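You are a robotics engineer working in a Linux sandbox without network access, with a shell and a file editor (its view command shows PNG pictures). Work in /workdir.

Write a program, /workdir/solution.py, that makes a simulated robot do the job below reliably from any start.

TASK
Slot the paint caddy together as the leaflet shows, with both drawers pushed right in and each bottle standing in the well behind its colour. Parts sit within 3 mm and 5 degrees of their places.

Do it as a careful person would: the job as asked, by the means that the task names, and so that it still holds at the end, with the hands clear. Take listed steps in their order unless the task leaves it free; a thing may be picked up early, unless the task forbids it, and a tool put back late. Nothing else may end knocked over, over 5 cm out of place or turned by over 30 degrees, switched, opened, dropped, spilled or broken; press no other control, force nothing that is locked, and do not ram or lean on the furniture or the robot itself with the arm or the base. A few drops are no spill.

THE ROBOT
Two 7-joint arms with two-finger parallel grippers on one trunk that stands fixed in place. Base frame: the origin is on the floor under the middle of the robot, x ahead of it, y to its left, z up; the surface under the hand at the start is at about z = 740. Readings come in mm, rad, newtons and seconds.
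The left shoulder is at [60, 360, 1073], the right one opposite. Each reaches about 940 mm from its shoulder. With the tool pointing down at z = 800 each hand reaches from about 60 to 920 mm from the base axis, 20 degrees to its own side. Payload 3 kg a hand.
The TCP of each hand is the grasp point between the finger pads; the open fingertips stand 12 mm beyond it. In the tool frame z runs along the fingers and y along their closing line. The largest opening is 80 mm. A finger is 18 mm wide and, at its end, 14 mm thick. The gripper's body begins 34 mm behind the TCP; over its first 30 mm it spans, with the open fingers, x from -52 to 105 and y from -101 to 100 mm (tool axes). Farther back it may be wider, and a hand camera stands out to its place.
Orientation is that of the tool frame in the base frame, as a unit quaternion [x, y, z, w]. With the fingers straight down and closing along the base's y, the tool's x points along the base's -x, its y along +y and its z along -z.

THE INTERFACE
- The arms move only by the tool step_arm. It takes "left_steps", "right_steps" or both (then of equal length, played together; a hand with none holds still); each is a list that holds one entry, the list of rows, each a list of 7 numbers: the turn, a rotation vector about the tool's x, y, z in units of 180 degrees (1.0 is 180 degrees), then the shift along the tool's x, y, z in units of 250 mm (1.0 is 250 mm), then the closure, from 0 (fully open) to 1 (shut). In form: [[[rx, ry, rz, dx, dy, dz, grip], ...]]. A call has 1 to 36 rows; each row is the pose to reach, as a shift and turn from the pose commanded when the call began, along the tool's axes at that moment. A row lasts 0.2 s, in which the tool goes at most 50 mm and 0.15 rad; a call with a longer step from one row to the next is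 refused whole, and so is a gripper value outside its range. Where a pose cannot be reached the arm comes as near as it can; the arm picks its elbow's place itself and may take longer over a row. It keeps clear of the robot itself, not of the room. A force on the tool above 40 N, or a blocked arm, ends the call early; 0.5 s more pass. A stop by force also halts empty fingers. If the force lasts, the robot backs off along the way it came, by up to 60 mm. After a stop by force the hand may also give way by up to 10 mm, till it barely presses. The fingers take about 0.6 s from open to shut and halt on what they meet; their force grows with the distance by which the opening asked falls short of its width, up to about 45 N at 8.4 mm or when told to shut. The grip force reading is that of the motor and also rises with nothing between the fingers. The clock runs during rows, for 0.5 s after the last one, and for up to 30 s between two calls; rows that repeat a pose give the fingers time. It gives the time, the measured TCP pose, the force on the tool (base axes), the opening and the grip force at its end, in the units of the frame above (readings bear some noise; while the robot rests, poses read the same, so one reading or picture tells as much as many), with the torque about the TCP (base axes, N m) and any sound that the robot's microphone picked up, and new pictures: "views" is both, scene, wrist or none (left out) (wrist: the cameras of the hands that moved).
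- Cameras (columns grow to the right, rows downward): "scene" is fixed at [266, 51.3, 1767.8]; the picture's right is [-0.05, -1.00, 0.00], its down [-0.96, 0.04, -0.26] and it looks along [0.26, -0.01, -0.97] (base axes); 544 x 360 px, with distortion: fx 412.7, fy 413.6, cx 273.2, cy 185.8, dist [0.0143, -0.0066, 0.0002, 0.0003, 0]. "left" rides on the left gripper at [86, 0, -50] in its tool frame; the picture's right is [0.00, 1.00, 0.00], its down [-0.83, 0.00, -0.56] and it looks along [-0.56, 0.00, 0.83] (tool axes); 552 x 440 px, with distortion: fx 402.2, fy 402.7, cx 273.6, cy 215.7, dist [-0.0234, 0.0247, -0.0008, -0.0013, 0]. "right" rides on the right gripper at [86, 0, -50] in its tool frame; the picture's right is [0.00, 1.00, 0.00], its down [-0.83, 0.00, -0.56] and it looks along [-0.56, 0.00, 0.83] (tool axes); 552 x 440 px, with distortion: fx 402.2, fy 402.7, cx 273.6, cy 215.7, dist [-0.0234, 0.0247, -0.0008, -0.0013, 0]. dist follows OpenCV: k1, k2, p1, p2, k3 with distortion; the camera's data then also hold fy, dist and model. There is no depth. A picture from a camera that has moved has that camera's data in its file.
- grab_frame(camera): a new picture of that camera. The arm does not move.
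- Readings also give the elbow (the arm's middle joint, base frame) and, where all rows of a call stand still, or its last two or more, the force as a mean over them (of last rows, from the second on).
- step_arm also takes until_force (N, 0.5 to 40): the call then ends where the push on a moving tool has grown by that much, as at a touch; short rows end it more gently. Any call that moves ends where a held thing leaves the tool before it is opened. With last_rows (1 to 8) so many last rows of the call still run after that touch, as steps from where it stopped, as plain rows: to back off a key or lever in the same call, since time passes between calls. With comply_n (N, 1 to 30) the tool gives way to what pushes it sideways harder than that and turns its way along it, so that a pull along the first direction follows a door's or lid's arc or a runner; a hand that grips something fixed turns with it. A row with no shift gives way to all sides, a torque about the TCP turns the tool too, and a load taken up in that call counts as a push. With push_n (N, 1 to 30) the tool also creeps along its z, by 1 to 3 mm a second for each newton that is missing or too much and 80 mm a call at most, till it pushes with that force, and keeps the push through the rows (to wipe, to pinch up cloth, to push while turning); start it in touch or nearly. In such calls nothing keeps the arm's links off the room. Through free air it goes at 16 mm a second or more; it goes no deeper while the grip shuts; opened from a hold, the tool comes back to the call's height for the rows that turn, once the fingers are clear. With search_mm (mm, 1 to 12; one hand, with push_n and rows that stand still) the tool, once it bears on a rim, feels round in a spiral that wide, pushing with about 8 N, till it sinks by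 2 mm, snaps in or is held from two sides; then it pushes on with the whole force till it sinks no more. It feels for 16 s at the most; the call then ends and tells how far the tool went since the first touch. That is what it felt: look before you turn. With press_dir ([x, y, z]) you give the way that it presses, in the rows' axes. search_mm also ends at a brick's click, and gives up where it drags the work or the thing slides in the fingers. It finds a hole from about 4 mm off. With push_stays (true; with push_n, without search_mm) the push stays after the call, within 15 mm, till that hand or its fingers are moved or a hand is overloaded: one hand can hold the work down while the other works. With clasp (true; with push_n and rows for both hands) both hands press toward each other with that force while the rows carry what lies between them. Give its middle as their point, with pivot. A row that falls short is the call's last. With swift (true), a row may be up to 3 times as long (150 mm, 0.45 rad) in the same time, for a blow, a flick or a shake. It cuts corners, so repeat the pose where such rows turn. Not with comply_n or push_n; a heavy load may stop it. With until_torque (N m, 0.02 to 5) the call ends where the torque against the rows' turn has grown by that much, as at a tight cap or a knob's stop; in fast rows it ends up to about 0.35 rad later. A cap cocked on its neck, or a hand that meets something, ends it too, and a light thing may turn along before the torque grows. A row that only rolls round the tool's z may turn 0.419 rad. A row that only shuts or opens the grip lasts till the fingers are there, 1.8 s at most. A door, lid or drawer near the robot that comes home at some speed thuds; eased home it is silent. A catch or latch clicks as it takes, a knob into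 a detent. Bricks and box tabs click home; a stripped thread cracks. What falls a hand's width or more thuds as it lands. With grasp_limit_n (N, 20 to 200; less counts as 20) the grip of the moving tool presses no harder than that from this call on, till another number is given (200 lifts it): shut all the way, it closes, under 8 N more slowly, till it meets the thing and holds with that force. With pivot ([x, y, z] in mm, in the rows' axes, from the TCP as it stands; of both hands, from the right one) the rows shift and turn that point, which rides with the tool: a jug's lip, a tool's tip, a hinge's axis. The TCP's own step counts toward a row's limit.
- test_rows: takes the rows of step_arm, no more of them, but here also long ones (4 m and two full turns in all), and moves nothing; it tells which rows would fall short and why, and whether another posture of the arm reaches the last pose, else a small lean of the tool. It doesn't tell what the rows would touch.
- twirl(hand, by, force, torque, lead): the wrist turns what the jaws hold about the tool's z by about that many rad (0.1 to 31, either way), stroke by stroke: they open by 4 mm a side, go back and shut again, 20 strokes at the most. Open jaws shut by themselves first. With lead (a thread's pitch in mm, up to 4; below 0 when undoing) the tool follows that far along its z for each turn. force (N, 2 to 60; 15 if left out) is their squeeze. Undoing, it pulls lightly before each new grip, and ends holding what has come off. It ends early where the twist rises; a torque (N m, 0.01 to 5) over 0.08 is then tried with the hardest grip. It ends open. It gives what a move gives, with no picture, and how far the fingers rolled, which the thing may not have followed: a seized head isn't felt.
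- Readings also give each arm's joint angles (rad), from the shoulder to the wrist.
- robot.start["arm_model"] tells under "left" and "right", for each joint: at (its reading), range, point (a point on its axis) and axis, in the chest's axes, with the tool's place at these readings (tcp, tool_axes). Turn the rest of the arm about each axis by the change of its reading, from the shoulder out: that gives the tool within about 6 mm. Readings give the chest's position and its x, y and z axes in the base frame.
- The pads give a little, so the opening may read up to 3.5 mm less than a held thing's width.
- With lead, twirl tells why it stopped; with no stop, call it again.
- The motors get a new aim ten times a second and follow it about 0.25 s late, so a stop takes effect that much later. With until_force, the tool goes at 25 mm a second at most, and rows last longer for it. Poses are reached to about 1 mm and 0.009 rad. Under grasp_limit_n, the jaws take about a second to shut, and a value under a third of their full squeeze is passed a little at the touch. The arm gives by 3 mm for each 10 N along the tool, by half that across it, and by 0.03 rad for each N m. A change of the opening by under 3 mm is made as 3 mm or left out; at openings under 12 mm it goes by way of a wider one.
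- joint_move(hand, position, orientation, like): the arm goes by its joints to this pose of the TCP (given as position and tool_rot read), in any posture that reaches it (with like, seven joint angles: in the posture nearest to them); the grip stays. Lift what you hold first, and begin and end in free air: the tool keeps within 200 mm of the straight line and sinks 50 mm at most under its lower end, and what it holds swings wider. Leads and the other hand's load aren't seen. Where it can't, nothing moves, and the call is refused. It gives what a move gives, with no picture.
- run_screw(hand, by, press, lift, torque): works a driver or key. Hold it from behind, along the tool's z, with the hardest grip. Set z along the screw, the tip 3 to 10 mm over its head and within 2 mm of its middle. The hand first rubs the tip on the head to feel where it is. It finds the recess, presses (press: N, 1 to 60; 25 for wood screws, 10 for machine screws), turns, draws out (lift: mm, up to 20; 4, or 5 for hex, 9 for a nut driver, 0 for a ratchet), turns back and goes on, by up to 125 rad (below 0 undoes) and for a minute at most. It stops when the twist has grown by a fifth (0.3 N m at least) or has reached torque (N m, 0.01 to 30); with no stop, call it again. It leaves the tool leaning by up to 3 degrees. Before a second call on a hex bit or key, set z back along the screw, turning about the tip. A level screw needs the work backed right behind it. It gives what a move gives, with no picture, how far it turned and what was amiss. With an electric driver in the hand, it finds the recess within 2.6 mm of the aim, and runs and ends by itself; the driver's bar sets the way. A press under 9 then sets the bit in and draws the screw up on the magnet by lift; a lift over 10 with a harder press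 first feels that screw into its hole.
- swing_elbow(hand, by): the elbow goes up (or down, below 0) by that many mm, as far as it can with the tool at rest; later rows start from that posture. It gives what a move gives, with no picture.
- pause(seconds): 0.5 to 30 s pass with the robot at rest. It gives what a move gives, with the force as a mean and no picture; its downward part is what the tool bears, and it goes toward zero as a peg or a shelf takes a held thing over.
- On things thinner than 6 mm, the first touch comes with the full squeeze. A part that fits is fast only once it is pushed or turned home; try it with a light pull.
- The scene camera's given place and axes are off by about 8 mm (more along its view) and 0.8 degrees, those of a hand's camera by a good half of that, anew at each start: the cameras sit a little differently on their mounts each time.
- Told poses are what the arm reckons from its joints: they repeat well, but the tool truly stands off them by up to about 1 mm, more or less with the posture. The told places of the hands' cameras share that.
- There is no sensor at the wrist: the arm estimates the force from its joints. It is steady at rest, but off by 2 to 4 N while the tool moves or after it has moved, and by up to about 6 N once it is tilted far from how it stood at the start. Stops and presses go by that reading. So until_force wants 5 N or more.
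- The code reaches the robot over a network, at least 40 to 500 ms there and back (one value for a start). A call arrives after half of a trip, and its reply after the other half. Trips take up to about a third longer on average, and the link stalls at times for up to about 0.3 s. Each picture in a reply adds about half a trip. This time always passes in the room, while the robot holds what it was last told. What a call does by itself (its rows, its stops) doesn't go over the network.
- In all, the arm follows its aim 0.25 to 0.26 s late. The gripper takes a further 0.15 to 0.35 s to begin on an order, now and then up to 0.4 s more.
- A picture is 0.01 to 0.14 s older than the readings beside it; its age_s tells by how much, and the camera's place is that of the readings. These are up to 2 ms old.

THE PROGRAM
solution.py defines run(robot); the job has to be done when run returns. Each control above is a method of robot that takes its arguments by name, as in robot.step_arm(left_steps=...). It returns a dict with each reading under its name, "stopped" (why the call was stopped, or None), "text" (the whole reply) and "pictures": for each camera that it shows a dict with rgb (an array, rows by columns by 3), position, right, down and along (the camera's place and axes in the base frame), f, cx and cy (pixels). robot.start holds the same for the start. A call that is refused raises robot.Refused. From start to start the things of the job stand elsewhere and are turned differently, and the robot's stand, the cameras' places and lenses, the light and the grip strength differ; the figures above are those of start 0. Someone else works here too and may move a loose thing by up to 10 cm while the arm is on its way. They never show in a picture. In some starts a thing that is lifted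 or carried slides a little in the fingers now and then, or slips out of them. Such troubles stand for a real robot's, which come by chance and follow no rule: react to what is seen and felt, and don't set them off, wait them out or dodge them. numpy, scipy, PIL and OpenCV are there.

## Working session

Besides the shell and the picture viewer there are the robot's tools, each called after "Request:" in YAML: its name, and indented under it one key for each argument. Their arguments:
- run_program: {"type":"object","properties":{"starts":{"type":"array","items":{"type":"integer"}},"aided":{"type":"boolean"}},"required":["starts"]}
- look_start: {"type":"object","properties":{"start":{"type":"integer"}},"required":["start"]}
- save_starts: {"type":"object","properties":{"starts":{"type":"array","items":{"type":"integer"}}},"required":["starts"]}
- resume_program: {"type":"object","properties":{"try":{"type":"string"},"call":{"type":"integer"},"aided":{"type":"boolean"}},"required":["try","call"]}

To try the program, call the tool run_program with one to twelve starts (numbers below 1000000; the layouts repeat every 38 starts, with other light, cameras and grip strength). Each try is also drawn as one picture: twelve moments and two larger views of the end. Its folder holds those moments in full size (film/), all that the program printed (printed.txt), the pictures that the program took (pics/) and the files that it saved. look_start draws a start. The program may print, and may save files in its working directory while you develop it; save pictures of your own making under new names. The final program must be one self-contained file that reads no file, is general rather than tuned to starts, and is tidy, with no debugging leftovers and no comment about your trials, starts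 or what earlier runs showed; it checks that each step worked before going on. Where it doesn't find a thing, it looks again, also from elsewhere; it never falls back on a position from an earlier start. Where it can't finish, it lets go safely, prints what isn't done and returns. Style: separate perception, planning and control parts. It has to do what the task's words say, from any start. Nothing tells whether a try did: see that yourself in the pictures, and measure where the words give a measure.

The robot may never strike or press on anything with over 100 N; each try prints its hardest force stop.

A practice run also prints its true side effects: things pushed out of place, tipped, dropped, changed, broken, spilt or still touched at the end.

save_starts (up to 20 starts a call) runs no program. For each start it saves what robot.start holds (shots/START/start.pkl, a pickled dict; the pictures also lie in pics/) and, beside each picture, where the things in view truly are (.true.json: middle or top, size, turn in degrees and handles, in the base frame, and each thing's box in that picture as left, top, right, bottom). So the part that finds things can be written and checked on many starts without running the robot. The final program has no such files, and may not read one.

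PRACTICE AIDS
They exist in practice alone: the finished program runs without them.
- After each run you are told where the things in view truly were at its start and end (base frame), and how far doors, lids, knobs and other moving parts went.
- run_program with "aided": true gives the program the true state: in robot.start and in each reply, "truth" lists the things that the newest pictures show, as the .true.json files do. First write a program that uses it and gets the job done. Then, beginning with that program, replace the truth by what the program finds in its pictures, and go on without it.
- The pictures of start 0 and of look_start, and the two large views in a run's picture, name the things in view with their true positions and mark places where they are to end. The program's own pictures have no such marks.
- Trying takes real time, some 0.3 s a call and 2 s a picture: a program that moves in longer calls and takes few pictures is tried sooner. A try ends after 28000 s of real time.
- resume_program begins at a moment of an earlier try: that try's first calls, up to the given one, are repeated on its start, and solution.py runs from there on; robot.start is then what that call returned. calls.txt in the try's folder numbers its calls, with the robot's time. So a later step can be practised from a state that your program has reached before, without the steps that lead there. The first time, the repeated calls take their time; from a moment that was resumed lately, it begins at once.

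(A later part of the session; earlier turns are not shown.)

View /workdir/tmp/a.png

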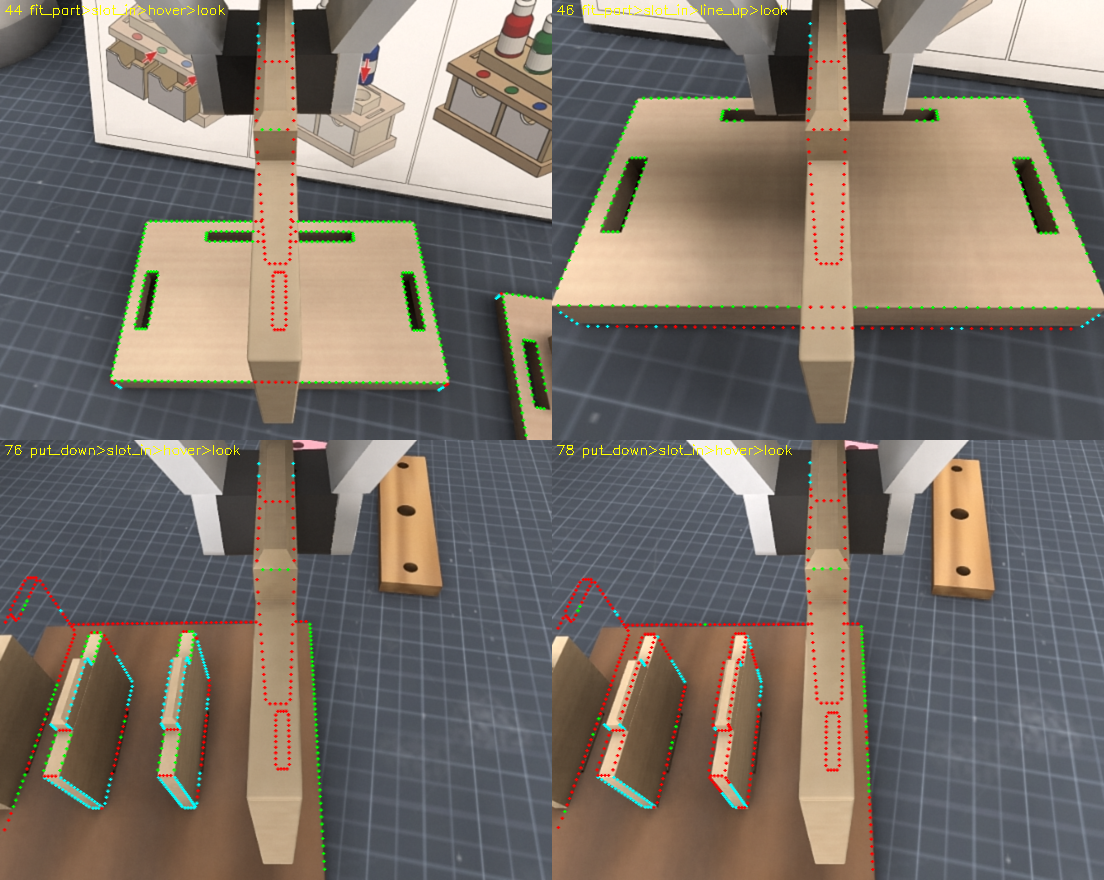

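```bash
cd /workdir && cat src/b_parts.py | sed -n 1,200p
```

```text
# ======================================================================================
# Part models
# ======================================================================================

def rectangle(width, depth, x=0.0, y=0.0):
    return np.array([(-1, -1), (1, -1), (1, 1), (-1, 1)]) * (width / 2, depth / 2) + (x, y)


def circle(radius, x=0.0, y=0.0, sides=24):
    angles = np.arange(sides) * 2 * np.pi / sides
    return radius / np.cos(np.pi / sides) * np.c_[np.cos(angles), np.sin(angles)] + (x, y)


class Shape:
    """A rigid part: boxes that fill it, and sample points along its square edges.

    Each sample has the normals and widths of its two faces, and a sign: 1 on a ridge, -1 in a fold.
    """

    def __init__(self, kind, boxes):
        self.kind = kind
        self.boxes = self.hiding = np.array(boxes)
        self.corners = self.landmarks = corners(self.boxes)
        self.symmetry = spins(1)
        self.samples = np.zeros((0, 12))

    def mismatch(self, a, b):
        """How far the part at one pose stands out from the part at another."""
        return np.linalg.norm(carry(a, self.landmarks)[:, None] - carry(b, self.landmarks), axis=2).min(1).max()

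    def filling(self):
        """Points spread through the part."""
        def spread(low, high):
            return np.linspace(low + 3, high - 3, int((high - low) / 14) + 2) if high - low > 9 else [(low + high) / 2]

        return np.array([point for low, high in self.boxes for point in itertools.product(*map(spread, low, high))])

    def girdle(self):
        """Points that lie closely round the part, where it is widest."""
        low, high = self.corners.min(0), self.corners.max(0)
        ring = np.array([pair for pair in itertools.product(np.linspace(-1, 1, 7), repeat=2) if 1 in np.abs(pair)])
        return np.insert(ring, (high - low).argmin(), 0, axis=1) * ((high - low) / 2 + 6) + (low + high) / 2

    def add_edge(self, start, end, normals, widths, sign=1):
        length = np.linalg.norm(end - start)
        count = max(1, round(length / (3 if length > 10 else 1.5)))
        for share in (np.arange(count) + 0.75) / (count + 0.5):
            row = np.r_[start + share * (end - start), normals[0], normals[1], widths, sign]
            self.samples = np.vstack([self.samples, row])

    def add_rim(self, outline, level, wall, facing=1, sign=1, axes=np.eye(3)):
        """Edges round a flat face; the outline runs anticlockwise round material, clockwise round a hole."""
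        points = np.c_[outline, np.full(len(outline), level)] @ axes
        for start, end in zip(points, np.roll(points, -1, 0)):
            outward = unit(np.cross(end - start, np.cross(axes[0], axes[1])))
            self.add_edge(start, end, (facing * axes[2], outward), (20, wall), sign)

    def add_prism(self, outline, low, high, on_face=False, axes=np.eye(3)):
        """Edges of an extruded outline, which may stand on another face of the part."""
        self.add_rim(outline, high, high - low, axes=axes)
        self.add_rim(outline, low, high - low, *((1, -1) if on_face else (-1, 1)), axes=axes)
        points = np.c_[outline, np.zeros(len(outline))] @ axes
        normal = np.cross(axes[0], axes[1])
        for before, point, after in zip(np.roll(points, 1, 0), points, np.roll(points, -1, 0)):
            sides = np.array([point - before, after - point])
            self.add_edge(point + low * axes[2], point + high * axes[2], unit(np.cross(sides, normal)),
                          np.linalg.norm(sides, axis=1), np.sign(np.cross(*sides) @ normal))

    def edges(self, eye, up):
        """The edges that face the eye: points, tangents, and for the rim of a lit face the way into it."""
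        points, normals = self.samples[:, :3], self.samples[:, 3:9].reshape(-1, 2, 3)
        widths, ridge = self.samples[:, 9:11], self.samples[:, 11] > 0
        distance = np.linalg.norm(eye - points, axis=1, keepdims=True)
        facing = np.einsum("nkj,nj->nk", normals, (eye - points) / distance)
        tangents = np.cross(normals[:, 0], normals[:, 1])
        lit = (normals @ up > 0.7) & (facing > 0.1)
        inward = -self.samples[:, 11:] * (lit[:, :, None] * normals[:, ::-1]).sum(1)
        broad = (facing * widths / distance).max(1) > 0.016
        outline = ridge & ((facing > 0).sum(1) == 1) & (broad | (np.abs(tangents @ up) > 0.5))
        crease = ridge & (facing > 0.2).all(1)
        keep = lit.any(1) & (ridge | (facing > 0.1).all(1)) | outline | crease
        return points[keep], tangents[keep], inward[keep]


class Bottle(Shape):
    """A turned part, whose edges depend on where it is seen from."""

    PROFILE = np.array([(12, 3), (12, 46), (8, 54), (8.8, 54), (8.8, 64), (5, 67), (3.5, 78)], float)

    def __init__(self):
        super().__init__("bottle", [box(24, 24, (0, 50)), box(18, 18, (50, 65)), box(9, 9, (65, 78))])
        self.hiding = self.boxes * (0.7, 0.7, 1)
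        self.landmarks = np.outer((0, 78), Z)
        self.symmetry = spins(24)

    def edges(self, eye, up):
        toward = unit([eye[0], eye[1], 0])
        across = np.cross(Z, toward)
        away = np.hypot(eye[0], eye[1])
        points, tangents = [], []
        for k in (0, 3, 5):
            (r0, z0), (r1, z1) = self.PROFILE[k:k + 2]
            slope = (r1 - r0) / (z1 - z0)
            cosine = (r0 + slope * (eye[2] - z0)) / max(away, 1e-3)
            if abs(cosine) < 0.8:
                for side, z in itertools.product((-1, 1), np.arange(z0 + 1.5, z1 - 1, 2.0)):
                    spoke = cosine * toward + side * np.sqrt(1 - cosine ** 2) * across
                    points.append((r0 + slope * (z - z0)) * spoke + z * Z)
                    tangents.append(unit(slope * spoke + Z))
        if away > 36:
            arcs = ((3.5, 78, -1), (9, 64, -1), (9, 54, 1), (12.3, 35, 1), (12.3, 16.8, 1), (12, 2, 1))
            rims = [(radius, z, side * np.cos(angle) * toward + np.sin(angle) * across)
                    for radius, z, side in arcs for angle in np.linspace(-1, 1, 4 + int(radius / 2))]
        else:  # seen along its axis, only the outlines of its body and its cap show
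            rims = [(radius, low if spoke @ eye > radius else high, spoke)
                    for radius, low, high in ((12, 2, 46), (8.8, 54, 64)) for spoke in self.symmetry[:, :3, 0]]
        points += [radius * spoke + z * Z for radius, z, spoke in rims]
        tangents += [np.cross(Z, spoke) for _, _, spoke in rims]
        return np.array(points), np.array(tangents), np.zeros((len(points), 3))


BASE_HEIGHT, PANEL_HEIGHT, PLATE, BLOCK, TAB = 16.0, 44.0, 8.0, 22.0, 8.0
PANEL_LEVEL, TOP_LEVEL = BASE_HEIGHT + PANEL_HEIGHT / 2, BASE_HEIGHT + PANEL_HEIGHT
SLOT_X, SLOT_Y, BACK_SLOT_Y = (-66.0, 0.0, 66.0), -4.0, 33.0
WELL_X, WELL_Y, DOT_Y = (-38.0, 0.0, 38.0), -4.0, -32.5
DRAWER_X, DRAWER_Y = (-33.0, 33.0), -3.0
HOLDER_Y = (-63.0, -21.0, 21.0, 63.0)


def slotted_board(kind, boxes, height, slots):
    shape = Shape(kind, boxes)
    shape.add_prism(rectangle(150, 86), 0, height)
    for x in slots:
        shape.add_rim(rectangle(6.5, 30.5, x, SLOT_Y)[::-1], height, 8)
    shape.add_rim(rectangle(80.5, 6.5, 0, BACK_SLOT_Y)[::-1], height, 8)
    return shape


def top_shape():
    block = box(114, (WELL_Y - 18, WELL_Y + 18), (PLATE, BLOCK))
    shape = slotted_board("top", [box(150, 86, (0, PLATE)), block], PLATE, SLOT_X[::2])
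    shape.add_prism(rectangle(114, 36, 0, WELL_Y), PLATE, BLOCK, on_face=True)
    for x in WELL_X:
        shape.add_rim(circle(12.8, x, WELL_Y)[::-1], BLOCK, 15)
        shape.add_rim(circle(6.4, x, DOT_Y, 12)[::-1], PLATE, 1)
    return shape


def panel_shape(kind, length, tab):
    """A panel about its middle: x along it, y through it, z from one bevelled tab to the other."""
    shape = Shape(kind, [box(length, 6, PANEL_HEIGHT), box(tab, 6, 60)])
    shape.hiding = shape.boxes - [[[0]], [[2]]] * np.array([-Z, Z])
    shape.symmetry = np.vstack([spins(2), spins(2) @ turn(X * np.pi)])
    side = [(tab / 2, -28), (tab / 2, -22), (length / 2, -22), (length / 2, 22), (tab / 2, 22), (tab / 2, 28)]
    shape.add_prism(np.vstack([side, -np.array(side)]), -3, 3, axes=np.array([X, Z, -Y]))
    shape.samples = shape.samples[np.abs(shape.samples[:, 2]) < 27.9]
    for face, end in itertools.product((-Y, Y), (-Z, Z)):
        middle = 3 * face + 28 * end
        shape.add_edge(middle - tab / 2 * X, middle + tab / 2 * X, (0.8 * face + 0.6 * end, face), (20, 20))
    return shape


def drawer_shape():
    """An open box; its white, notched front is toward -y."""
    walls = [box((26 * s, 29 * s), 66, (0, 42)) for s in (-1, 1)] + [box(58, (30, 33), (0, 42))]
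    shape = Shape("drawer", walls + [box(58, (-33, -30), (0, 42)), box(58, 66, (0, 3))])
    shape.add_prism(rectangle(58, 66), 0, 42)
    shape.add_rim(rectangle(52, 60)[::-1], 42, 39)
    x, y, z = shape.samples[:, :3].T
    shape.samples = shape.samples[~((np.abs(x) < 13) & (y < -29) & (z > 41))]
    return shape


def holder_shape():
    shape = Shape("holder", [box(150, 160, (0, BASE_HEIGHT))])
    shape.add_prism(rectangle(150, 160), 0, BASE_HEIGHT)
    for y, length in zip(HOLDER_Y, (30.5, 30.5, 30.5, 80.5)):
        shape.add_rim(rectangle(length, 6.5, 0, y)[::-1], BASE_HEIGHT, 8)
    return shape


def leaflet_shape(ends=(-450, 450)):
    """The leaflet as a leaning wall: z runs up it from its lower edge, and it is read from -y."""
    return Shape("leaflet", [box(ends, (-6, 200), (0, 300))])


LEAFLET_LEAN, LEAFLET_WIDTH = rad(25), 422.0
BASE = slotted_board("base", [box(150, 86, (0, BASE_HEIGHT))], BASE_HEIGHT, SLOT_X)
TOP, DRAWER, HOLDER, BOTTLE = top_shape(), drawer_shape(), holder_shape(), Bottle()
SHORT_PANEL, BACK_PANEL = panel_shape("panel", 66, 30), panel_shape("panel", 138, 80)
CADDY = Shape("caddy", [box(150, 86, (0, TOP_LEVEL + PLATE)), box(114, (WELL_Y - 18, WELL_Y + 18), (TOP_LEVEL, 146))])

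# The places for each kind of part, in the frame of what carries it.
PLACES = {
    BASE: {SHORT_PANEL: [shift(x, SLOT_Y, PANEL_LEVEL) @ turn(Z * np.pi / 2) for x in SLOT_X],
           BACK_PANEL: [shift(0, BACK_SLOT_Y, PANEL_LEVEL)],
           TOP: [shift(z=TOP_LEVEL)],
           DRAWER: [shift(x, DRAWER_Y, BASE_HEIGHT) for x in DRAWER_X],
           BOTTLE: [shift(x, WELL_Y, TOP_LEVEL + PLATE) for x in WELL_X]},
    HOLDER: {SHORT_PANEL: [shift(0, y, PANEL_LEVEL) for y in HOLDER_Y[:3]],
```

```bash
cd /workdir && cat src/d_detect.py
```

```text
COLOURS = ("red", "green", "blue")
SEARCH_CELL = 1.5
SEARCH_DIRECTIONS = 16
SPACE_CELL = 4.0
RANDOM = np.random.default_rng(0)


def rim_maps(view, low, shape, z):
    """For each direction, how much each cell of a level plane looks like the rim of a lit, pale face."""
    key = (tuple(low), shape, z)
    if key not in view.memo:
        rows, columns = np.mgrid[:shape[0], :shape[1]] * SEARCH_CELL
        pixels = view.project(np.dstack([low[0] + rows, low[1] + columns, np.full(shape, z)]))
        blur = 0.4 * SEARCH_CELL * view.focal[0] / max(view.eye[2] - z, 60)
        image = np.log(view.sample(cv2.GaussianBlur(view.rgb[..., 0], (0, 0), blur), pixels) + 8)
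        pale = cv2.dilate(view.sample(view.mask("pale"), pixels), np.ones((3, 3))) * view.in_frame(pixels)
        slope = np.dstack([cv2.Sobel(image, cv2.CV_32F, *order) for order in ((0, 1), (1, 0))]) / 8
        strength = np.clip(np.linalg.norm(slope, axis=2) / 0.08, 0, 1) * pale
        angles = np.arange(SEARCH_DIRECTIONS) * 2 * np.pi / SEARCH_DIRECTIONS
        agree = np.maximum(unit(slope) @ np.array([np.cos(angles), np.sin(angles)]), 0) ** 4
        maps = (cv2.dilate(np.float32(strength * agree[..., k]), np.ones((3, 3))) for k in range(SEARCH_DIRECTIONS))
        view.memo[key] = [np.ascontiguousarray(image[::2, ::2]) for image in maps]
    return view.memo[key]


def rim_template(thing):
    """Points on the rims that a thing and its seated parts show from above, and the way into each face."""
    eye = 1e6 * Z
    members = [(member.shape, shift(z=TABLE) @ inv(thing.pose) @ member.pose) for member in thing.family()]
    rims = []
    for shape, pose in members:
        points, _, inward = shape.edges(carry(inv(pose), eye), pose[2, :3])
        rims.append(np.c_[carry(pose, points), inward @ pose[:3, :3].T][inward.any(1)])
    rims = np.vstack(rims)
    for shape, pose in members:
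        above = carry(inv(pose), rims[:, :3] + 0.3 * rims[:, 3:] + 0.1 * Z)
        rims = rims[~rays_blocked(above, carry(inv(pose), eye), shape.hiding)]
    return rims[np.linspace(0, len(rims) - 1, min(len(rims), 90)).astype(int)]


def propose_by_rims(view, thing, centre, span, count=4):
    """Likely poses of a thing that stands on the table within span of the centre, the best first."""
    rims = rim_template(thing)
    radius = np.linalg.norm(rims[:, :2], axis=1).max()
    step, border = 2 * SEARCH_CELL, 42
    size = 2 * int(span / step) + 1
    low = np.round(centre[:2]) - (size // 2 + border) * step
    maps = [rim_maps(view, low, (2 * (size + 2 * border),) * 2, round(z)) for z in rims[:, 2]]
    best, best_yaw = np.zeros((2, size, size), np.float32)
    for yaw in np.linspace(0, 2 * np.pi, int(1.3 * radius) + 10, endpoint=False):
        spin = turn(Z * yaw)
        cells = np.round(carry(spin, rims[:, :3])[:, :2] / step).astype(int) + border
        directions = np.round((np.arctan2(rims[:, 4], rims[:, 3]) + yaw) * SEARCH_DIRECTIONS / (2 * np.pi)).astype(int)
        total = np.zeros((size, size), np.float32)
        for level, (row, column), direction in zip(maps, cells, directions):
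            total += level[direction % SEARCH_DIRECTIONS][row:row + size, column:column + size]
        best_yaw[total > best] = yaw
        best = np.maximum(best, total)
    peaks = np.argwhere((best == ndimage.maximum_filter(best, 9)) & (best > 0.4 * len(rims)))
    peaks = sorted(peaks, key=lambda cell: -best[tuple(cell)])[:count]
    return [flat_pose(*(low + (cell + border) * step), best_yaw[tuple(cell)] + flip)
            for cell in peaks for flip in (0, np.pi)]


def bottle_match(view, colour, pose, offsets):
    """How well the picture's colours fit a bottle at this pose, shifted by each of the offsets."""
    eye = carry(inv(pose), view.eye)
    toward = unit(eye * (1, 1, 0))
    across = np.cross(Z, toward)
    own, white = view.mask(colour), view.mask("white")
    bands = [(own, ((12, 6, 0), (12, 12, 0), (12, 38, 0), (12, 43, 0), (10.5, 49, 0.5))),
             (white, ((9, 57, 0), (9, 61, 0), (7, 65.5, 1.3), (4.3, 72, 0.1), (1.5, 78, 9))),
             (np.maximum(own, white), ((12, 20, 0), (12, 30, 0)))]
    scores = []
    for image, rings in bands:
        spokes = [np.cos(a) * toward + np.sin(a) * across for a in (-0.8, 0, 0.8)]
        points = np.array([r * spoke + z * Z for r, z, _ in rings for spoke in spokes])
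        normals = unit([spoke + slope * Z for _, _, slope in rings for spoke in spokes])
        weights = np.maximum((normals * unit(eye - points)).sum(1), 0.01)
        pixels = view.project(carry(pose, points) + offsets[:, None])
        scores.append((view.sample(image, pixels) * view.in_frame(pixels, 0)) @ weights / weights.sum())
    beside = np.array([side * 16 * across + z * Z for side in (-1, 1) for z in (6, 25, 42)])
    outside = 1 - view.sample(own, view.project(carry(pose, beside) + offsets[:, None])).mean(1)
    return np.sqrt(scores[0] * scores[1]) * (0.7 + 0.3 * scores[2]) * outside


def propose_bottles(view, thing, centre, span, count=3):
    """Likely poses of a standing bottle, from the patches of its colour."""
    _, _, stats, middles = cv2.connectedComponentsWithStats(view.mask(thing.colour).astype(np.uint8))
    grid = np.array([(x, y, 0) for x in range(-36, 37, 3) for y in range(-36, 37, 3)], float)
    found = []
    for pixel in middles[1:][stats[1:, cv2.CC_STAT_AREA] > 20]:
        pose = flat_pose(*view.on_level(pixel, TABLE + 30)[:2], 0)
        if np.abs(pose[:2, 3] - centre[:2]).max() < span + 30:
            scores = bottle_match(view, thing.colour, pose, grid)
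            found.append((scores.max(), shift(*grid[scores > scores.max() - 0.01].mean(0)) @ pose))
    return [pose for score, pose in sorted(found, key=lambda f: -f[0])[:count] if score > 0.5]


def patch(view, image, thing, points, scene):
    """The mean of a picture at those of a thing's points that are in sight, or None."""
    points = carry(thing.pose, points)
    seen = view.sees(points, scene)
    return view.sample(image, view.project(points[seen])[None])[0].mean(0) if seen.sum() >= 2 else None


def bottle_colour(view, bottle, scene):
    """The share of a bottle's visible body, above and below the label, that has its colour."""
    points = np.vstack([np.c_[circle(12, sides=12), np.full(12, z)] for z in (6, 12, 38, 43)])
    facing = (points * (1, 1, 0) / 12 * unit(carry(inv(bottle.pose), view.eye) - points)).sum(1) > 0.2
    share = patch(view, view.mask(bottle.colour), bottle, points[facing], scene) if facing.any() else None
    return 1.0 if share is None else share


def dot_colours(view, top, scene):
    """The colour of the dot before each well, or None where it is hidden or is none of the three."""
    colours = []
    for x in WELL_X:
        points = np.c_[circle(2.5, x, DOT_Y, 6), np.full(6, PLATE)]
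        red, blue, _ = tint if (tint := patch(view, view.tint, top, points, scene)) is not None else (0.2, -0.2, 0)
        colours.append("red" if red > 0.5 else "blue" if blue > 0.05 and red < 0 else "green" if red < -0.08 else None)
    return colours


def drawer_attitude(views, drawer, scene):
    """Of the poses with a drawer's outline, the one whose open side and white front the views bear out best."""
    band = np.array([(x, 0, z) for x in (-29, 29) for z in (8, 21, 34)]
                    + [(x, 0, z) for x in (-27.5, 27.5) for z in (0, 42)])
    front = np.vstack([band - 31.5 * Y, [(x, -33, z) for x in (-15, 15) for z in (12, 26)]])
    before, merits = drawer.pose, np.array([0.06, 0, 0, 0])
    poses = [before @ shift(z=21) @ turn(np.pi * axis) @ shift(z=-21) for axis in (0 * X, X, Y, Z)]
    for (k, drawer.pose), view in itertools.product(enumerate(poses), views):
        edges = agreement(view, drawer, scene)[0]
        wood, *ends = (patch(view, view.tint, drawer, points, scene) for points in (band, front, front * (1, -1, 1)))
        white = [0 if wood is None or end is None else (wood - end) @ (1, -1, 0) for end in ends]
        merits[k] += (2 * edges.sum() - len(edges)) / 250 + white[0] - white[1]
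    drawer.pose = before
    return poses[merits.argmax()]


def looks_right(view, thing, scene):
    """Tests that tell a part from those with a like outline, and its front from its back."""
    def tint(points):
        return patch(view, view.tint, thing, np.array(points, float), scene)

    kind = thing.shape.kind
    if kind == "bottle":
        return bottle_match(view, thing.colour, thing.pose, np.zeros((1, 3)))[0] > 0.6
    if kind == "drawer" and thing.upright:
        front, back = (tint([(x, y, 42) for x in (-24, -20, -16, 16, 20, 24)]) for y in (-31.5, 31.5))
        white = front is not None and back is not None and (back - front) @ (1, -1, 0) > 0.04
        return white and np.allclose(drawer_attitude([view], thing, scene), thing.pose)
    if kind == "base" and not thing.children:
        slot, board = (tint([(x, y, BASE_HEIGHT) for y in (-12, -4, 4)]) for x in (0, 12))
        return slot is not None and board is not None and board[2] - slot[2] > 0.3
    return True


def family_support(view, thing, scene):
    shares, counts = np.array([support(view, member, scene) for member in thing.family()]).T
    return shares @ counts / max(counts.sum(), 1), counts.sum()


def overlaps(thing, others):
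    """Whether a thing is where another one is already known to be."""
    for other in others:
        near = carry(inv(other.pose) @ thing.pose, thing.shape.boxes[0].mean(0))
        low, high = other.shape.corners.min(0), other.shape.corners.max(0)
        if other.root() is not thing and ((near > low - 1) & (near < high + 1)).all():
            return True
    return False


def detect(view, thing, others, centre, span):
    """Search a view for a thing that stands on the table. It gets the pose found, or keeps its own."""
    before, scene = thing.pose, others + thing.family()
    best = (0.0, before)
    for pose in (propose_bottles if thing.shape is BOTTLE else propose_by_rims)(view, thing, centre, span):
        thing.pose = pose
        fit([view], [thing], scene, [ON_TABLE if view.mount.error.any() else ROUGHLY_ON_TABLE], (4, 2.5, 1.5, 0.8))
        share, count = family_support(view, thing, scene)
        enough = count >= (20 if thing.shape is BOTTLE else 0.6 * len(rim_template(thing)))
        if enough and share > best[0] and not overlaps(thing, others) and looks_right(view, thing, scene):
            best = (share, thing.pose)
    found = best[0] > (0.5 if thing.shape is BOTTLE else 0.7)
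    thing.pose = best[1] if found else before
    return found


def silhouette(view, things):
    image = np.zeros(view.rgb.shape[:2], np.uint8)
    for thing in things:
        for points in carry(thing.pose, thing.shape.corners).reshape(-1, 8, 3):
            cv2.fillConvexPoly(image, cv2.convexHull(view.project(points).round().astype(np.int32)), 1)
    return cv2.dilate(image, np.ones((5, 5)))


def evidence(views, colour, grid, others, room):
    """For each point of a grid in space, how much the views speak for something unknown of this colour there."""
    total = np.zeros(grid.shape[:-1])
    for view in views:
        pixels, rays = view.project(grid), grid - view.eye
        ground = view.eye + rays * (TABLE - view.eye[2]) / rays[..., 2:]
        known = silhouette(view, [other for other in others if other.shape is not HOLDER and colour == "birch"])
        explained = (view.sample(known, pixels) > 0) | (room(ground) < 4)
        seen = np.array([view.sees(points.reshape(-1, 3), others) for points in grid]).reshape(total.shape)
        total += seen * np.where(view.sample(view.mask(colour), pixels) > 0.5, np.where(explained, 0.2, 1), -2)
    for other in others:
        local = carry(inv(other.pose), grid)
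        for low, high in other.shape.boxes:
            total[((local > low + 2) & (local < high - 2)).all(-1)] = -2
    return np.where(room(grid) < 4, np.minimum(total, 0), total)


def propose_in_space(views, thing, others, centre, room, count=16):
    """Likely poses, in any attitude, of a thing near the centre: those that best fill its colour in all views."""
    low = np.r_[centre[:2] - 160, TABLE - SPACE_CELL]
    grid = low + SPACE_CELL * np.moveaxis(np.indices((81, 81, 38)), 0, -1)
    others = [other for other in others if np.linalg.norm(other.pose[:2, 3] - centre[:2]) < 330]
    field = evidence(views, thing.colour or "birch", grid, others, room)
    if thing.shape is BOTTLE:
        layers = [(field, np.array([(*p, z) for p in circle(7, sides=4) for z in (3, 11, 39, 45)])),
                  (evidence(views, "white", grid, others, room), np.outer((25, 57, 63, 73), Z))]
    else:
        layers = [(field, thing.shape.filling()), (-0.6 * np.maximum(field, 0), thing.shape.girdle())]
    middle = (thing.shape.corners.min(0) + thing.shape.corners.max(0)) / 2

    def scores(places, attitudes):
        total = -0.02 * places[:, 2]
        for values, points in layers:
            cells = ((points - middle) @ attitudes.as_matrix().swapaxes(1, 2) + places[:, None] - low) / SPACE_CELL
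            filled = ndimage.map_coordinates(values, cells.reshape(-1, 3).T, order=1, cval=-4)
            total += filled.reshape(len(places), -1).mean(1)
        return total

    likely = ndimage.gaussian_filter(np.maximum(field, 0) ** 2, 2).ravel().argsort()[-2500:]
    places, attitudes = np.tile(grid.reshape(-1, 3)[likely], (16, 1)), Rotation.random(16 * len(likely), RANDOM)
    for spread in np.geomspace(1, 0.1, 30):
        # At first the best of all guesses are kept, and then the best of each one's variations.
        merits = scores(places, attitudes)
        best = merits.argsort()[-150:] if spread == 1 else merits.reshape(150, -1).argmax(1) + 12 * np.arange(150)
        steps = spread * RANDOM.normal(size=(150 * 12, 6)) * (np.arange(150 * 12) % 12 > 0)[:, None]
        places = places[best.repeat(12)] + 5 * steps[:, :3]
        attitudes = Rotation.from_rotvec(0.2 * steps[:, 3:]) * attitudes[best.repeat(12)]
    poses = []
    for k in 12 * np.argsort(-merits[best]):
        pose = make_pose(places[k], attitudes[k].as_matrix()) @ shift(*-middle)
        if len(poses) < count and all(thing.shape.mismatch(pose, other) > 4 + len(poses) for other in poses):
            poses.append(pose)
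    return poses


def detect_in_space(views, thing, others, guesses):
    """Try guesses at the pose of a thing that may have fallen anyhow. It gets the pose found, or keeps its own."""
    before, scene = thing.pose, others + [thing]
    best = (0.0, before)
    for pose, flip in itertools.product([before, *guesses], spins(2 if thing.shape is TOP else 1)):
        thing.pose = pose @ flip
        fit(views, [thing], scene, [ANYHOW], (5, 3, 2, 1.2, 0.8))
        if thing.shape is DRAWER:
            thing.pose = drawer_attitude(views, thing, scene)
            fit(views, [thing], scene, [ANYHOW], (2, 1.2, 0.8))
        shares, counts = np.array([support(view, thing, scene) for view in views]).T
        share = shares @ counts / (counts.sum() + 15)
        if share > best[0] and not overlaps(thing, others) and any(looks_right(view, thing, scene) for view in views):
            best = (share, thing.pose)
    found = best[0] > (0.5 if thing.shape is BOTTLE else 0.62)
    thing.pose = best[1] if found else before
    return found


def likeliest_spot(views, thing, others, room):
    """Where on the table the views show the most of a thing's colour that nothing known explains."""
    grid = (FLOOR_PLAN + 12 * Z)[:, :, None]
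    field = ndimage.gaussian_filter(np.maximum(evidence(views, thing.colour or "birch", grid, others, room), 0), 3)
    return FLOOR_PLAN.reshape(-1, 3)[field.argmax()]


def leaflet_pose(x, y, yaw):
    return flat_pose(x, y, yaw) @ turn(-X * LEAFLET_LEAN)


def detect_leaflet(views, leaflet):
    """Find the lower edge of the leaflet: the long straight border where the mat gives way to white card."""
    xs, ys = np.arange(600, 1150, 3.0), np.arange(-420, 421, 3.0)
    ground = np.dstack([*np.meshgrid(xs, ys, indexing="ij"), np.full((len(xs), len(ys)), TABLE)])
    border = np.zeros(ground.shape[:2], np.float32)
    for view in views:
        before, behind = view.project(ground - 4 * X), view.project(ground + 4 * X)
        edge = view.sample(view.mask("mat"), before) * view.sample(view.mask("white"), behind)
        border = np.maximum(border, edge * view.in_frame(behind))
    best = (0.0, None)
    for slope in np.linspace(-0.2, 0.2, 41):
        sheared = np.array([np.roll(border[:, k], -round(slope * y / 3)) for k, y in enumerate(ys)]).T
        scores = ndimage.uniform_filter(sheared, (2, 140), mode="constant")
        row, column = np.unravel_index(scores.argmax(), scores.shape)
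        if scores[row, column] > best[0]:
            best = (scores[row, column], leaflet_pose(xs[row] + slope * ys[column], ys[column], -np.pi / 2 - slope))
    if best[0] > 0.35:
        leaflet.pose = best[1]
    return best[0] > 0.35
```

```bash
cd /workdir && cat src/e_world.py
```

```text
FLOOR_CELL = 5.0
FLOOR_PLAN = np.dstack([*np.meshgrid(np.arange(200, 1101, FLOOR_CELL), np.arange(-600, 601, FLOOR_CELL), indexing="ij"),
                        np.full((181, 241), TABLE)])
NUDGED = looseness((3, 3, 1), (0.3, 0.3, 3))
LYING_STILL = looseness((1.5, 1.5, 0.5), (0.7, 0.7, 1.5))
IN_ITS_PLACE = looseness((3, 3, 3), (2, 2, 2))


def lowest(poses, boxes):
    """The height of the lowest corner of the boxes at each pose."""
    return (poses[..., 2, :3] @ corners(boxes).T).min(-1) + poses[..., 2, 3]


def set_on_table(thing):
    """Correct a thing's pose so that it stands flat on the table."""
    thing.pose = flat_pose(*thing.pose[:2, 3], yaw_of(thing.pose))


def in_the_fingers(tool, slide, swing, drop=2.0):
    """A prior for a held part: it can slide and turn only in the plane of the pads, and slides most easily down."""
    across = tool[:3, 1]
    up = unit(Z - across[2] * across)
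    return looseness((slide, 0.3, drop), (0.3, swing, 0.3), np.c_[np.cross(across, up), across, up])


def likely_slides(tool, pose, is_round):
    """How a part at a pose may have moved in the fingers: pairs of a shift and a swing about the closing line."""
    if is_round:
        return [(-drop * pose[:3, 2], 0.0) for drop in range(-6, 22, 3)]
    across = tool[:3, 1]
    down, lever = unit(across[2] * across - Z), np.cross(Z, (pose - tool)[:3, 3]) @ across
    slides = list(itertools.product(range(-6, 22, 3), (0, -6, 6)))
    swings = itertools.product((0, 4), range(-40, 41, 4)) if abs(lever) > 8 else []
    return [(drop * down, rad(angle)) for drop, angle in (*slides, *swings)]


def drawer_front(view, caddy, x):
    """Where a drawer's white front meets the base, as a y in the caddy's frame, or None if no front shows."""
    ys = np.arange(-42, -30, 0.25)
    line = np.array([[(x + across, y, BASE_HEIGHT) for across in range(-22, 23, 4)] for y in ys])
    board, front = (view.sample(view.tint, view.project(carry(caddy.pose, line + step)))
                    for step in (-1.2 * Y, 1.2 * Z))
    contrast = np.median((board - front) @ (1, -1, 0), axis=1)
    return ys[contrast > 0.9 * contrast.max()].mean() if contrast.max() > 0.08 else None


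class World:
    """What is known of the table: where the parts are, and where the mat is bare."""

    def __init__(self):
        self.holder, self.base, self.top = Thing("panel holder", HOLDER), Thing("base", BASE), Thing("top", TOP)
        self.short_panels = [Thing("short panel", SHORT_PANEL) for _ in SLOT_X]
        self.back_panel = Thing("back panel", BACK_PANEL)
        self.drawers = [Thing("drawer", DRAWER) for _ in DRAWER_X]
        self.bottles = [Thing(colour + " bottle", BOTTLE, colour=colour) for colour in COLOURS]
        self.leaflet = Thing("leaflet", leaflet_shape(), leaflet_pose(FLOOR_PLAN[-1, 0, 0], 0, -np.pi / 2))
        self.parts = [self.holder, self.top, self.base, *self.drawers, *self.bottles,
                      *self.short_panels, self.back_panel]
        for panel in self.parts[-4:]:
            panel.seat(self.holder, self.empty_places(panel, self.holder)[0])
        self.missing = [thing for thing in self.parts if thing.parent is None]
        self.bare = np.zeros(FLOOR_PLAN.shape[:2], bool)
        self.dot_votes = np.zeros((len(WELL_X), len(COLOURS)))
        self.site = None  # where the caddy is to be built, once that is chosen
        self.holder_shift = np.zeros(3)  # how far the hands have slid the holder

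    def scene(self):
        """All parts whose place is known."""
        return [thing for thing in self.parts if thing.root() not in self.missing]

    def standing(self):
        """The known parts that are neither held nor seated in another one."""
        return [thing for thing in self.scene() if thing.parent is None]

    def obstacles(self, *without):
        return [t for t in self.scene() if t.root() in self.parts and t not in without] + [self.leaflet]

    def skyline(self, point):
        """The height of the tallest part near a point."""
        near = [t for t in self.obstacles()[:-1] if np.linalg.norm((t.pose[:3, 3] - point)[:2]) < 130]
        return max((carry(t.pose, t.shape.corners)[:, 2].max() for t in near), default=TABLE)

    def is_loose(self, thing):
        """Whether a part stands by itself, so that it can simply be set aside."""
        return thing in (self.top, *self.drawers, *self.bottles) and thing.parent is None and not thing.fallen

    def empty_places(self, thing, frame):
        """The places that a part may take in the base or the holder, in their frame."""
        places = PLACES[frame.shape].get(thing.shape, [])
        if thing.shape is BOTTLE:
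            places = [place for place, colour in zip(places, self.well_colours() or ()) if colour == thing.colour]
        taken = [other.local for other in frame.children if other.shape is thing.shape]
        return [place for place in places if all(gap(place, pose)[0] > 35 for pose in taken)]

    def well_colours(self):
        """The colour that belongs to each well, or None while the dots seen leave it in doubt."""
        orders = sorted(itertools.permutations(range(len(COLOURS))),
                        key=lambda order: -self.dot_votes[range(len(order)), order].sum())
        best, second = (self.dot_votes[range(len(order)), order].sum() for order in orders[:2])
        return [COLOURS[k] for k in orders[0]] if best >= second + 2 else None

    def lose(self, thing):
        thing.unseat()
        if thing not in self.missing:
            self.missing.append(thing)

    def search(self, view, thing, centre, span):
        """Look near the centre for a missing part that stands on the table. Returns whether it was found."""
        found = thing.shape.kind != "panel" and detect(view, thing, self.scene(), centre, span)
        if found:
            self.missing.remove(thing)
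            thing.fallen = False
        return found

    def search_fallen(self, views, thing, centre):
        """Look near the centre for a missing part that may lie anyhow, or may be in a place of its own after all."""
        if thing in (self.holder, self.base):
            return
        places = [(frame, place) for frame in (self.holder, self.base) for place in self.empty_places(thing, frame)]
        guesses = [shift(z=z) @ frame.pose @ place for frame, place in places for z in (0, TAB)]
        guesses += propose_in_space(views, thing, self.scene(), centre, self.room)
        if detect_in_space(views, thing, self.scene(), guesses):
            self.missing.remove(thing)
            thing.fallen = thing.shape.kind == "panel" or not thing.upright or abs(thing.pose[2, 3] - TABLE) > 2.5 or (
                thing.shape.mismatch(thing.pose, flat_pose(*thing.pose[:2, 3], yaw_of(thing.pose))) > 4)
            for frame, place in places:
                if thing.shape.mismatch(thing.pose, frame.pose @ place) < 3.5:
                    thing.seat(frame, place)

    def track(self, view, thing, prior):
        """Refit a thing where it is thought to be. Returns whether it is there, or None if the view cannot tell."""
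        before, scene = thing.pose, self.scene()
        count = family_support(view, thing, scene)[1]
        if count < 14:
            return None
        fit([view], [thing], scene, [16 * prior], (1.5, 0.8))
        near, share = thing.pose, family_support(view, thing, scene)[0]
        if share < (0.75 if thing.shape is BOTTLE else 0.92):
            thing.pose = before
            fit([view], [thing], scene, [prior])
            wide_share = family_support(view, thing, scene)[0]
            thing.pose, share = (thing.pose, wide_share) if wide_share > share + 0.06 else (near, share)
        if thing.shape is BOTTLE:
            share = min(share + 0.2, 1.5 * bottle_colour(view, thing, scene))
        if share > 0.6:
            return True
        thing.pose = before
        return False if count >= (30 if thing.shape is BOTTLE else 50) and share < 0.45 else None

    def track_held(self, view, thing):
        """Refit a held part. It may have slid down or swung between the pads, which shows in its crosswise edges."""
        before, tool, scene, is_round = thing.pose, thing.parent.pose, self.scene(), thing.shape is BOTTLE
        if family_support(view, thing, scene)[1] < 14:
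            return
        near, wide = ((0.4, 0.4), (0.2, 0.3)) if is_round else ((0.75, 1), (1.5, 3))
        edge_on = thing.shape.kind == "panel"
        doubt, good_enough, lead = (4, 0.75, 0.14) if edge_on else (1, 0.85, 0.1)

        def refit(spread, reaches):
            # Seen edge on, a slight error in a panel's apparent thickness would pass for a shift along the view.
            # So its lengthwise edges are only let tell where it is between the pads.
            fit([view], [thing], scene, [in_the_fingers(tool, *spread)], reaches, lengthwise=0.0 if edge_on else 1.0)
            if edge_on:
                fit([view], [thing], scene, [in_the_fingers(tool, 0.005, 0.005, 0.005)], (1.5, 0.8))
            return even_support(view, thing, scene, doubt)

        fits = [(refit(near, (1.5, 0.8)), thing.pose)]
        for drop, angle in likely_slides(tool, before, is_round) if fits[0][0] < good_enough else ():
            thing.pose = shift(*drop) @ tool @ turn(Y * angle) @ inv(tool) @ before
            fits.append((refit(wide, (3, 1.5, 0.8)) - lead - min(abs(angle) / 2.6, 0.06), thing.pose))
        share, pose = max(fits, key=lambda option: option[0])
        thing.pose = pose if share > 0.45 else before

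    def is_seated(self, view, thing):
        """Whether a part is in the place that it is thought to be seated in, or None if the view cannot tell."""
        place = thing.local
        there = self.track(view, thing, IN_ITS_PLACE)
        distance, angle = gap(thing.local, place)
        thing.local = place
        return there and bool(distance < 2.2 and angle < rad(4))

    def observe(self, view):
        """Bring all that stands in a view up to date. Returns the things that were seen."""
        seen = []
        for thing in self.standing():
            if not thing.fallen:
                set_on_table(thing)
            there = self.track(view, thing, LYING_STILL if thing.fallen else NUDGED)
            if there:
                seen.append(thing)
                if thing.fallen and thing.shape is DRAWER and np.linalg.norm(view.eye - thing.pose[:3, 3]) < 240:
                    thing.pose = drawer_attitude([view], thing, self.scene())
            elif there is not None:
                self.lose(thing)
        for thing in list(self.missing):
            centre = thing.pose[:3, 3]
            if view.in_frame(view.project(centre), -150) and self.search(view, thing, centre, 130):
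                seen.append(thing)
        if self.top.root() in seen and self.top.upright:
            for well, colour in enumerate(dot_colours(view, self.top, self.scene())):
                self.dot_votes[well] += np.array(COLOURS) == colour
        return seen

    def discover(self, views, things):
        """Search whole views for those of the things that are missing."""
        for view, thing in itertools.product(views, things):
            if thing in self.missing:
                self.search(view, thing, view.on_level(view.centre, TABLE), 300)

    def calibrate(self, views):
        """Fit one camera's error on its mount, together with the wooden parts that its views show."""
        things, scene = [t for t in self.standing() if t.shape is not BOTTLE], self.scene()
        priors = [ON_TABLE] * len(things)
        for thing in things:
            set_on_table(thing)
        fit(views, things, scene, priors, (10, 10, 6, 3, 1.5), calibrate=True)
        moved = [(view, thing) for view in views for thing in things if family_support(view, thing, scene)[0] < 0.5]
        fit(views, things, scene, priors, (1.5, 0.8, 0.8), calibrate=True, skip=moved)

    def map_mat(self, views):
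        """Note where the mat is bare, or is covered only by parts that are kept track of."""
        for view in views:
            seen = view.sees(FLOOR_PLAN.reshape(-1, 3), []).reshape(self.bare.shape)
            self.bare |= seen & (view.sample(view.mask("mat"), view.project(FLOOR_PLAN)) > 0.5)
        along = np.arange(-450, 451, 2.0)
        behind = flat_pose(*self.leaflet.pose[:2, 3], yaw_of(self.leaflet.pose)) @ shift(y=30)
        beside = along[self.room(carry(behind, along[:, None] * X)) > 12]
        left, right = beside[beside < 0].max(initial=-450), beside[beside > 0].min(initial=450)
        spare = min((right - left - LEAFLET_WIDTH) / 2, 15)
        self.leaflet.shape = leaflet_shape((left + spare, right - spare))
        for thing in self.standing():
            extent = np.abs(thing.shape.corners).max(0) + 20
            self.bare |= (np.abs(carry(inv(thing.pose), FLOOR_PLAN)) < extent)[..., :2].all(2)

    def room(self, points):
        """How far each point is from the table's edge and from all that is no part of the job."""
        distance = ndimage.distance_transform_edt(np.pad(self.bare, 1)) * FLOOR_CELL
        cells = (points - FLOOR_PLAN[0, 0]).reshape(-1, 3)[:, :2] / FLOOR_CELL + 1
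        return ndimage.map_coordinates(distance, cells.T, order=1).reshape(points.shape[:-1])
```

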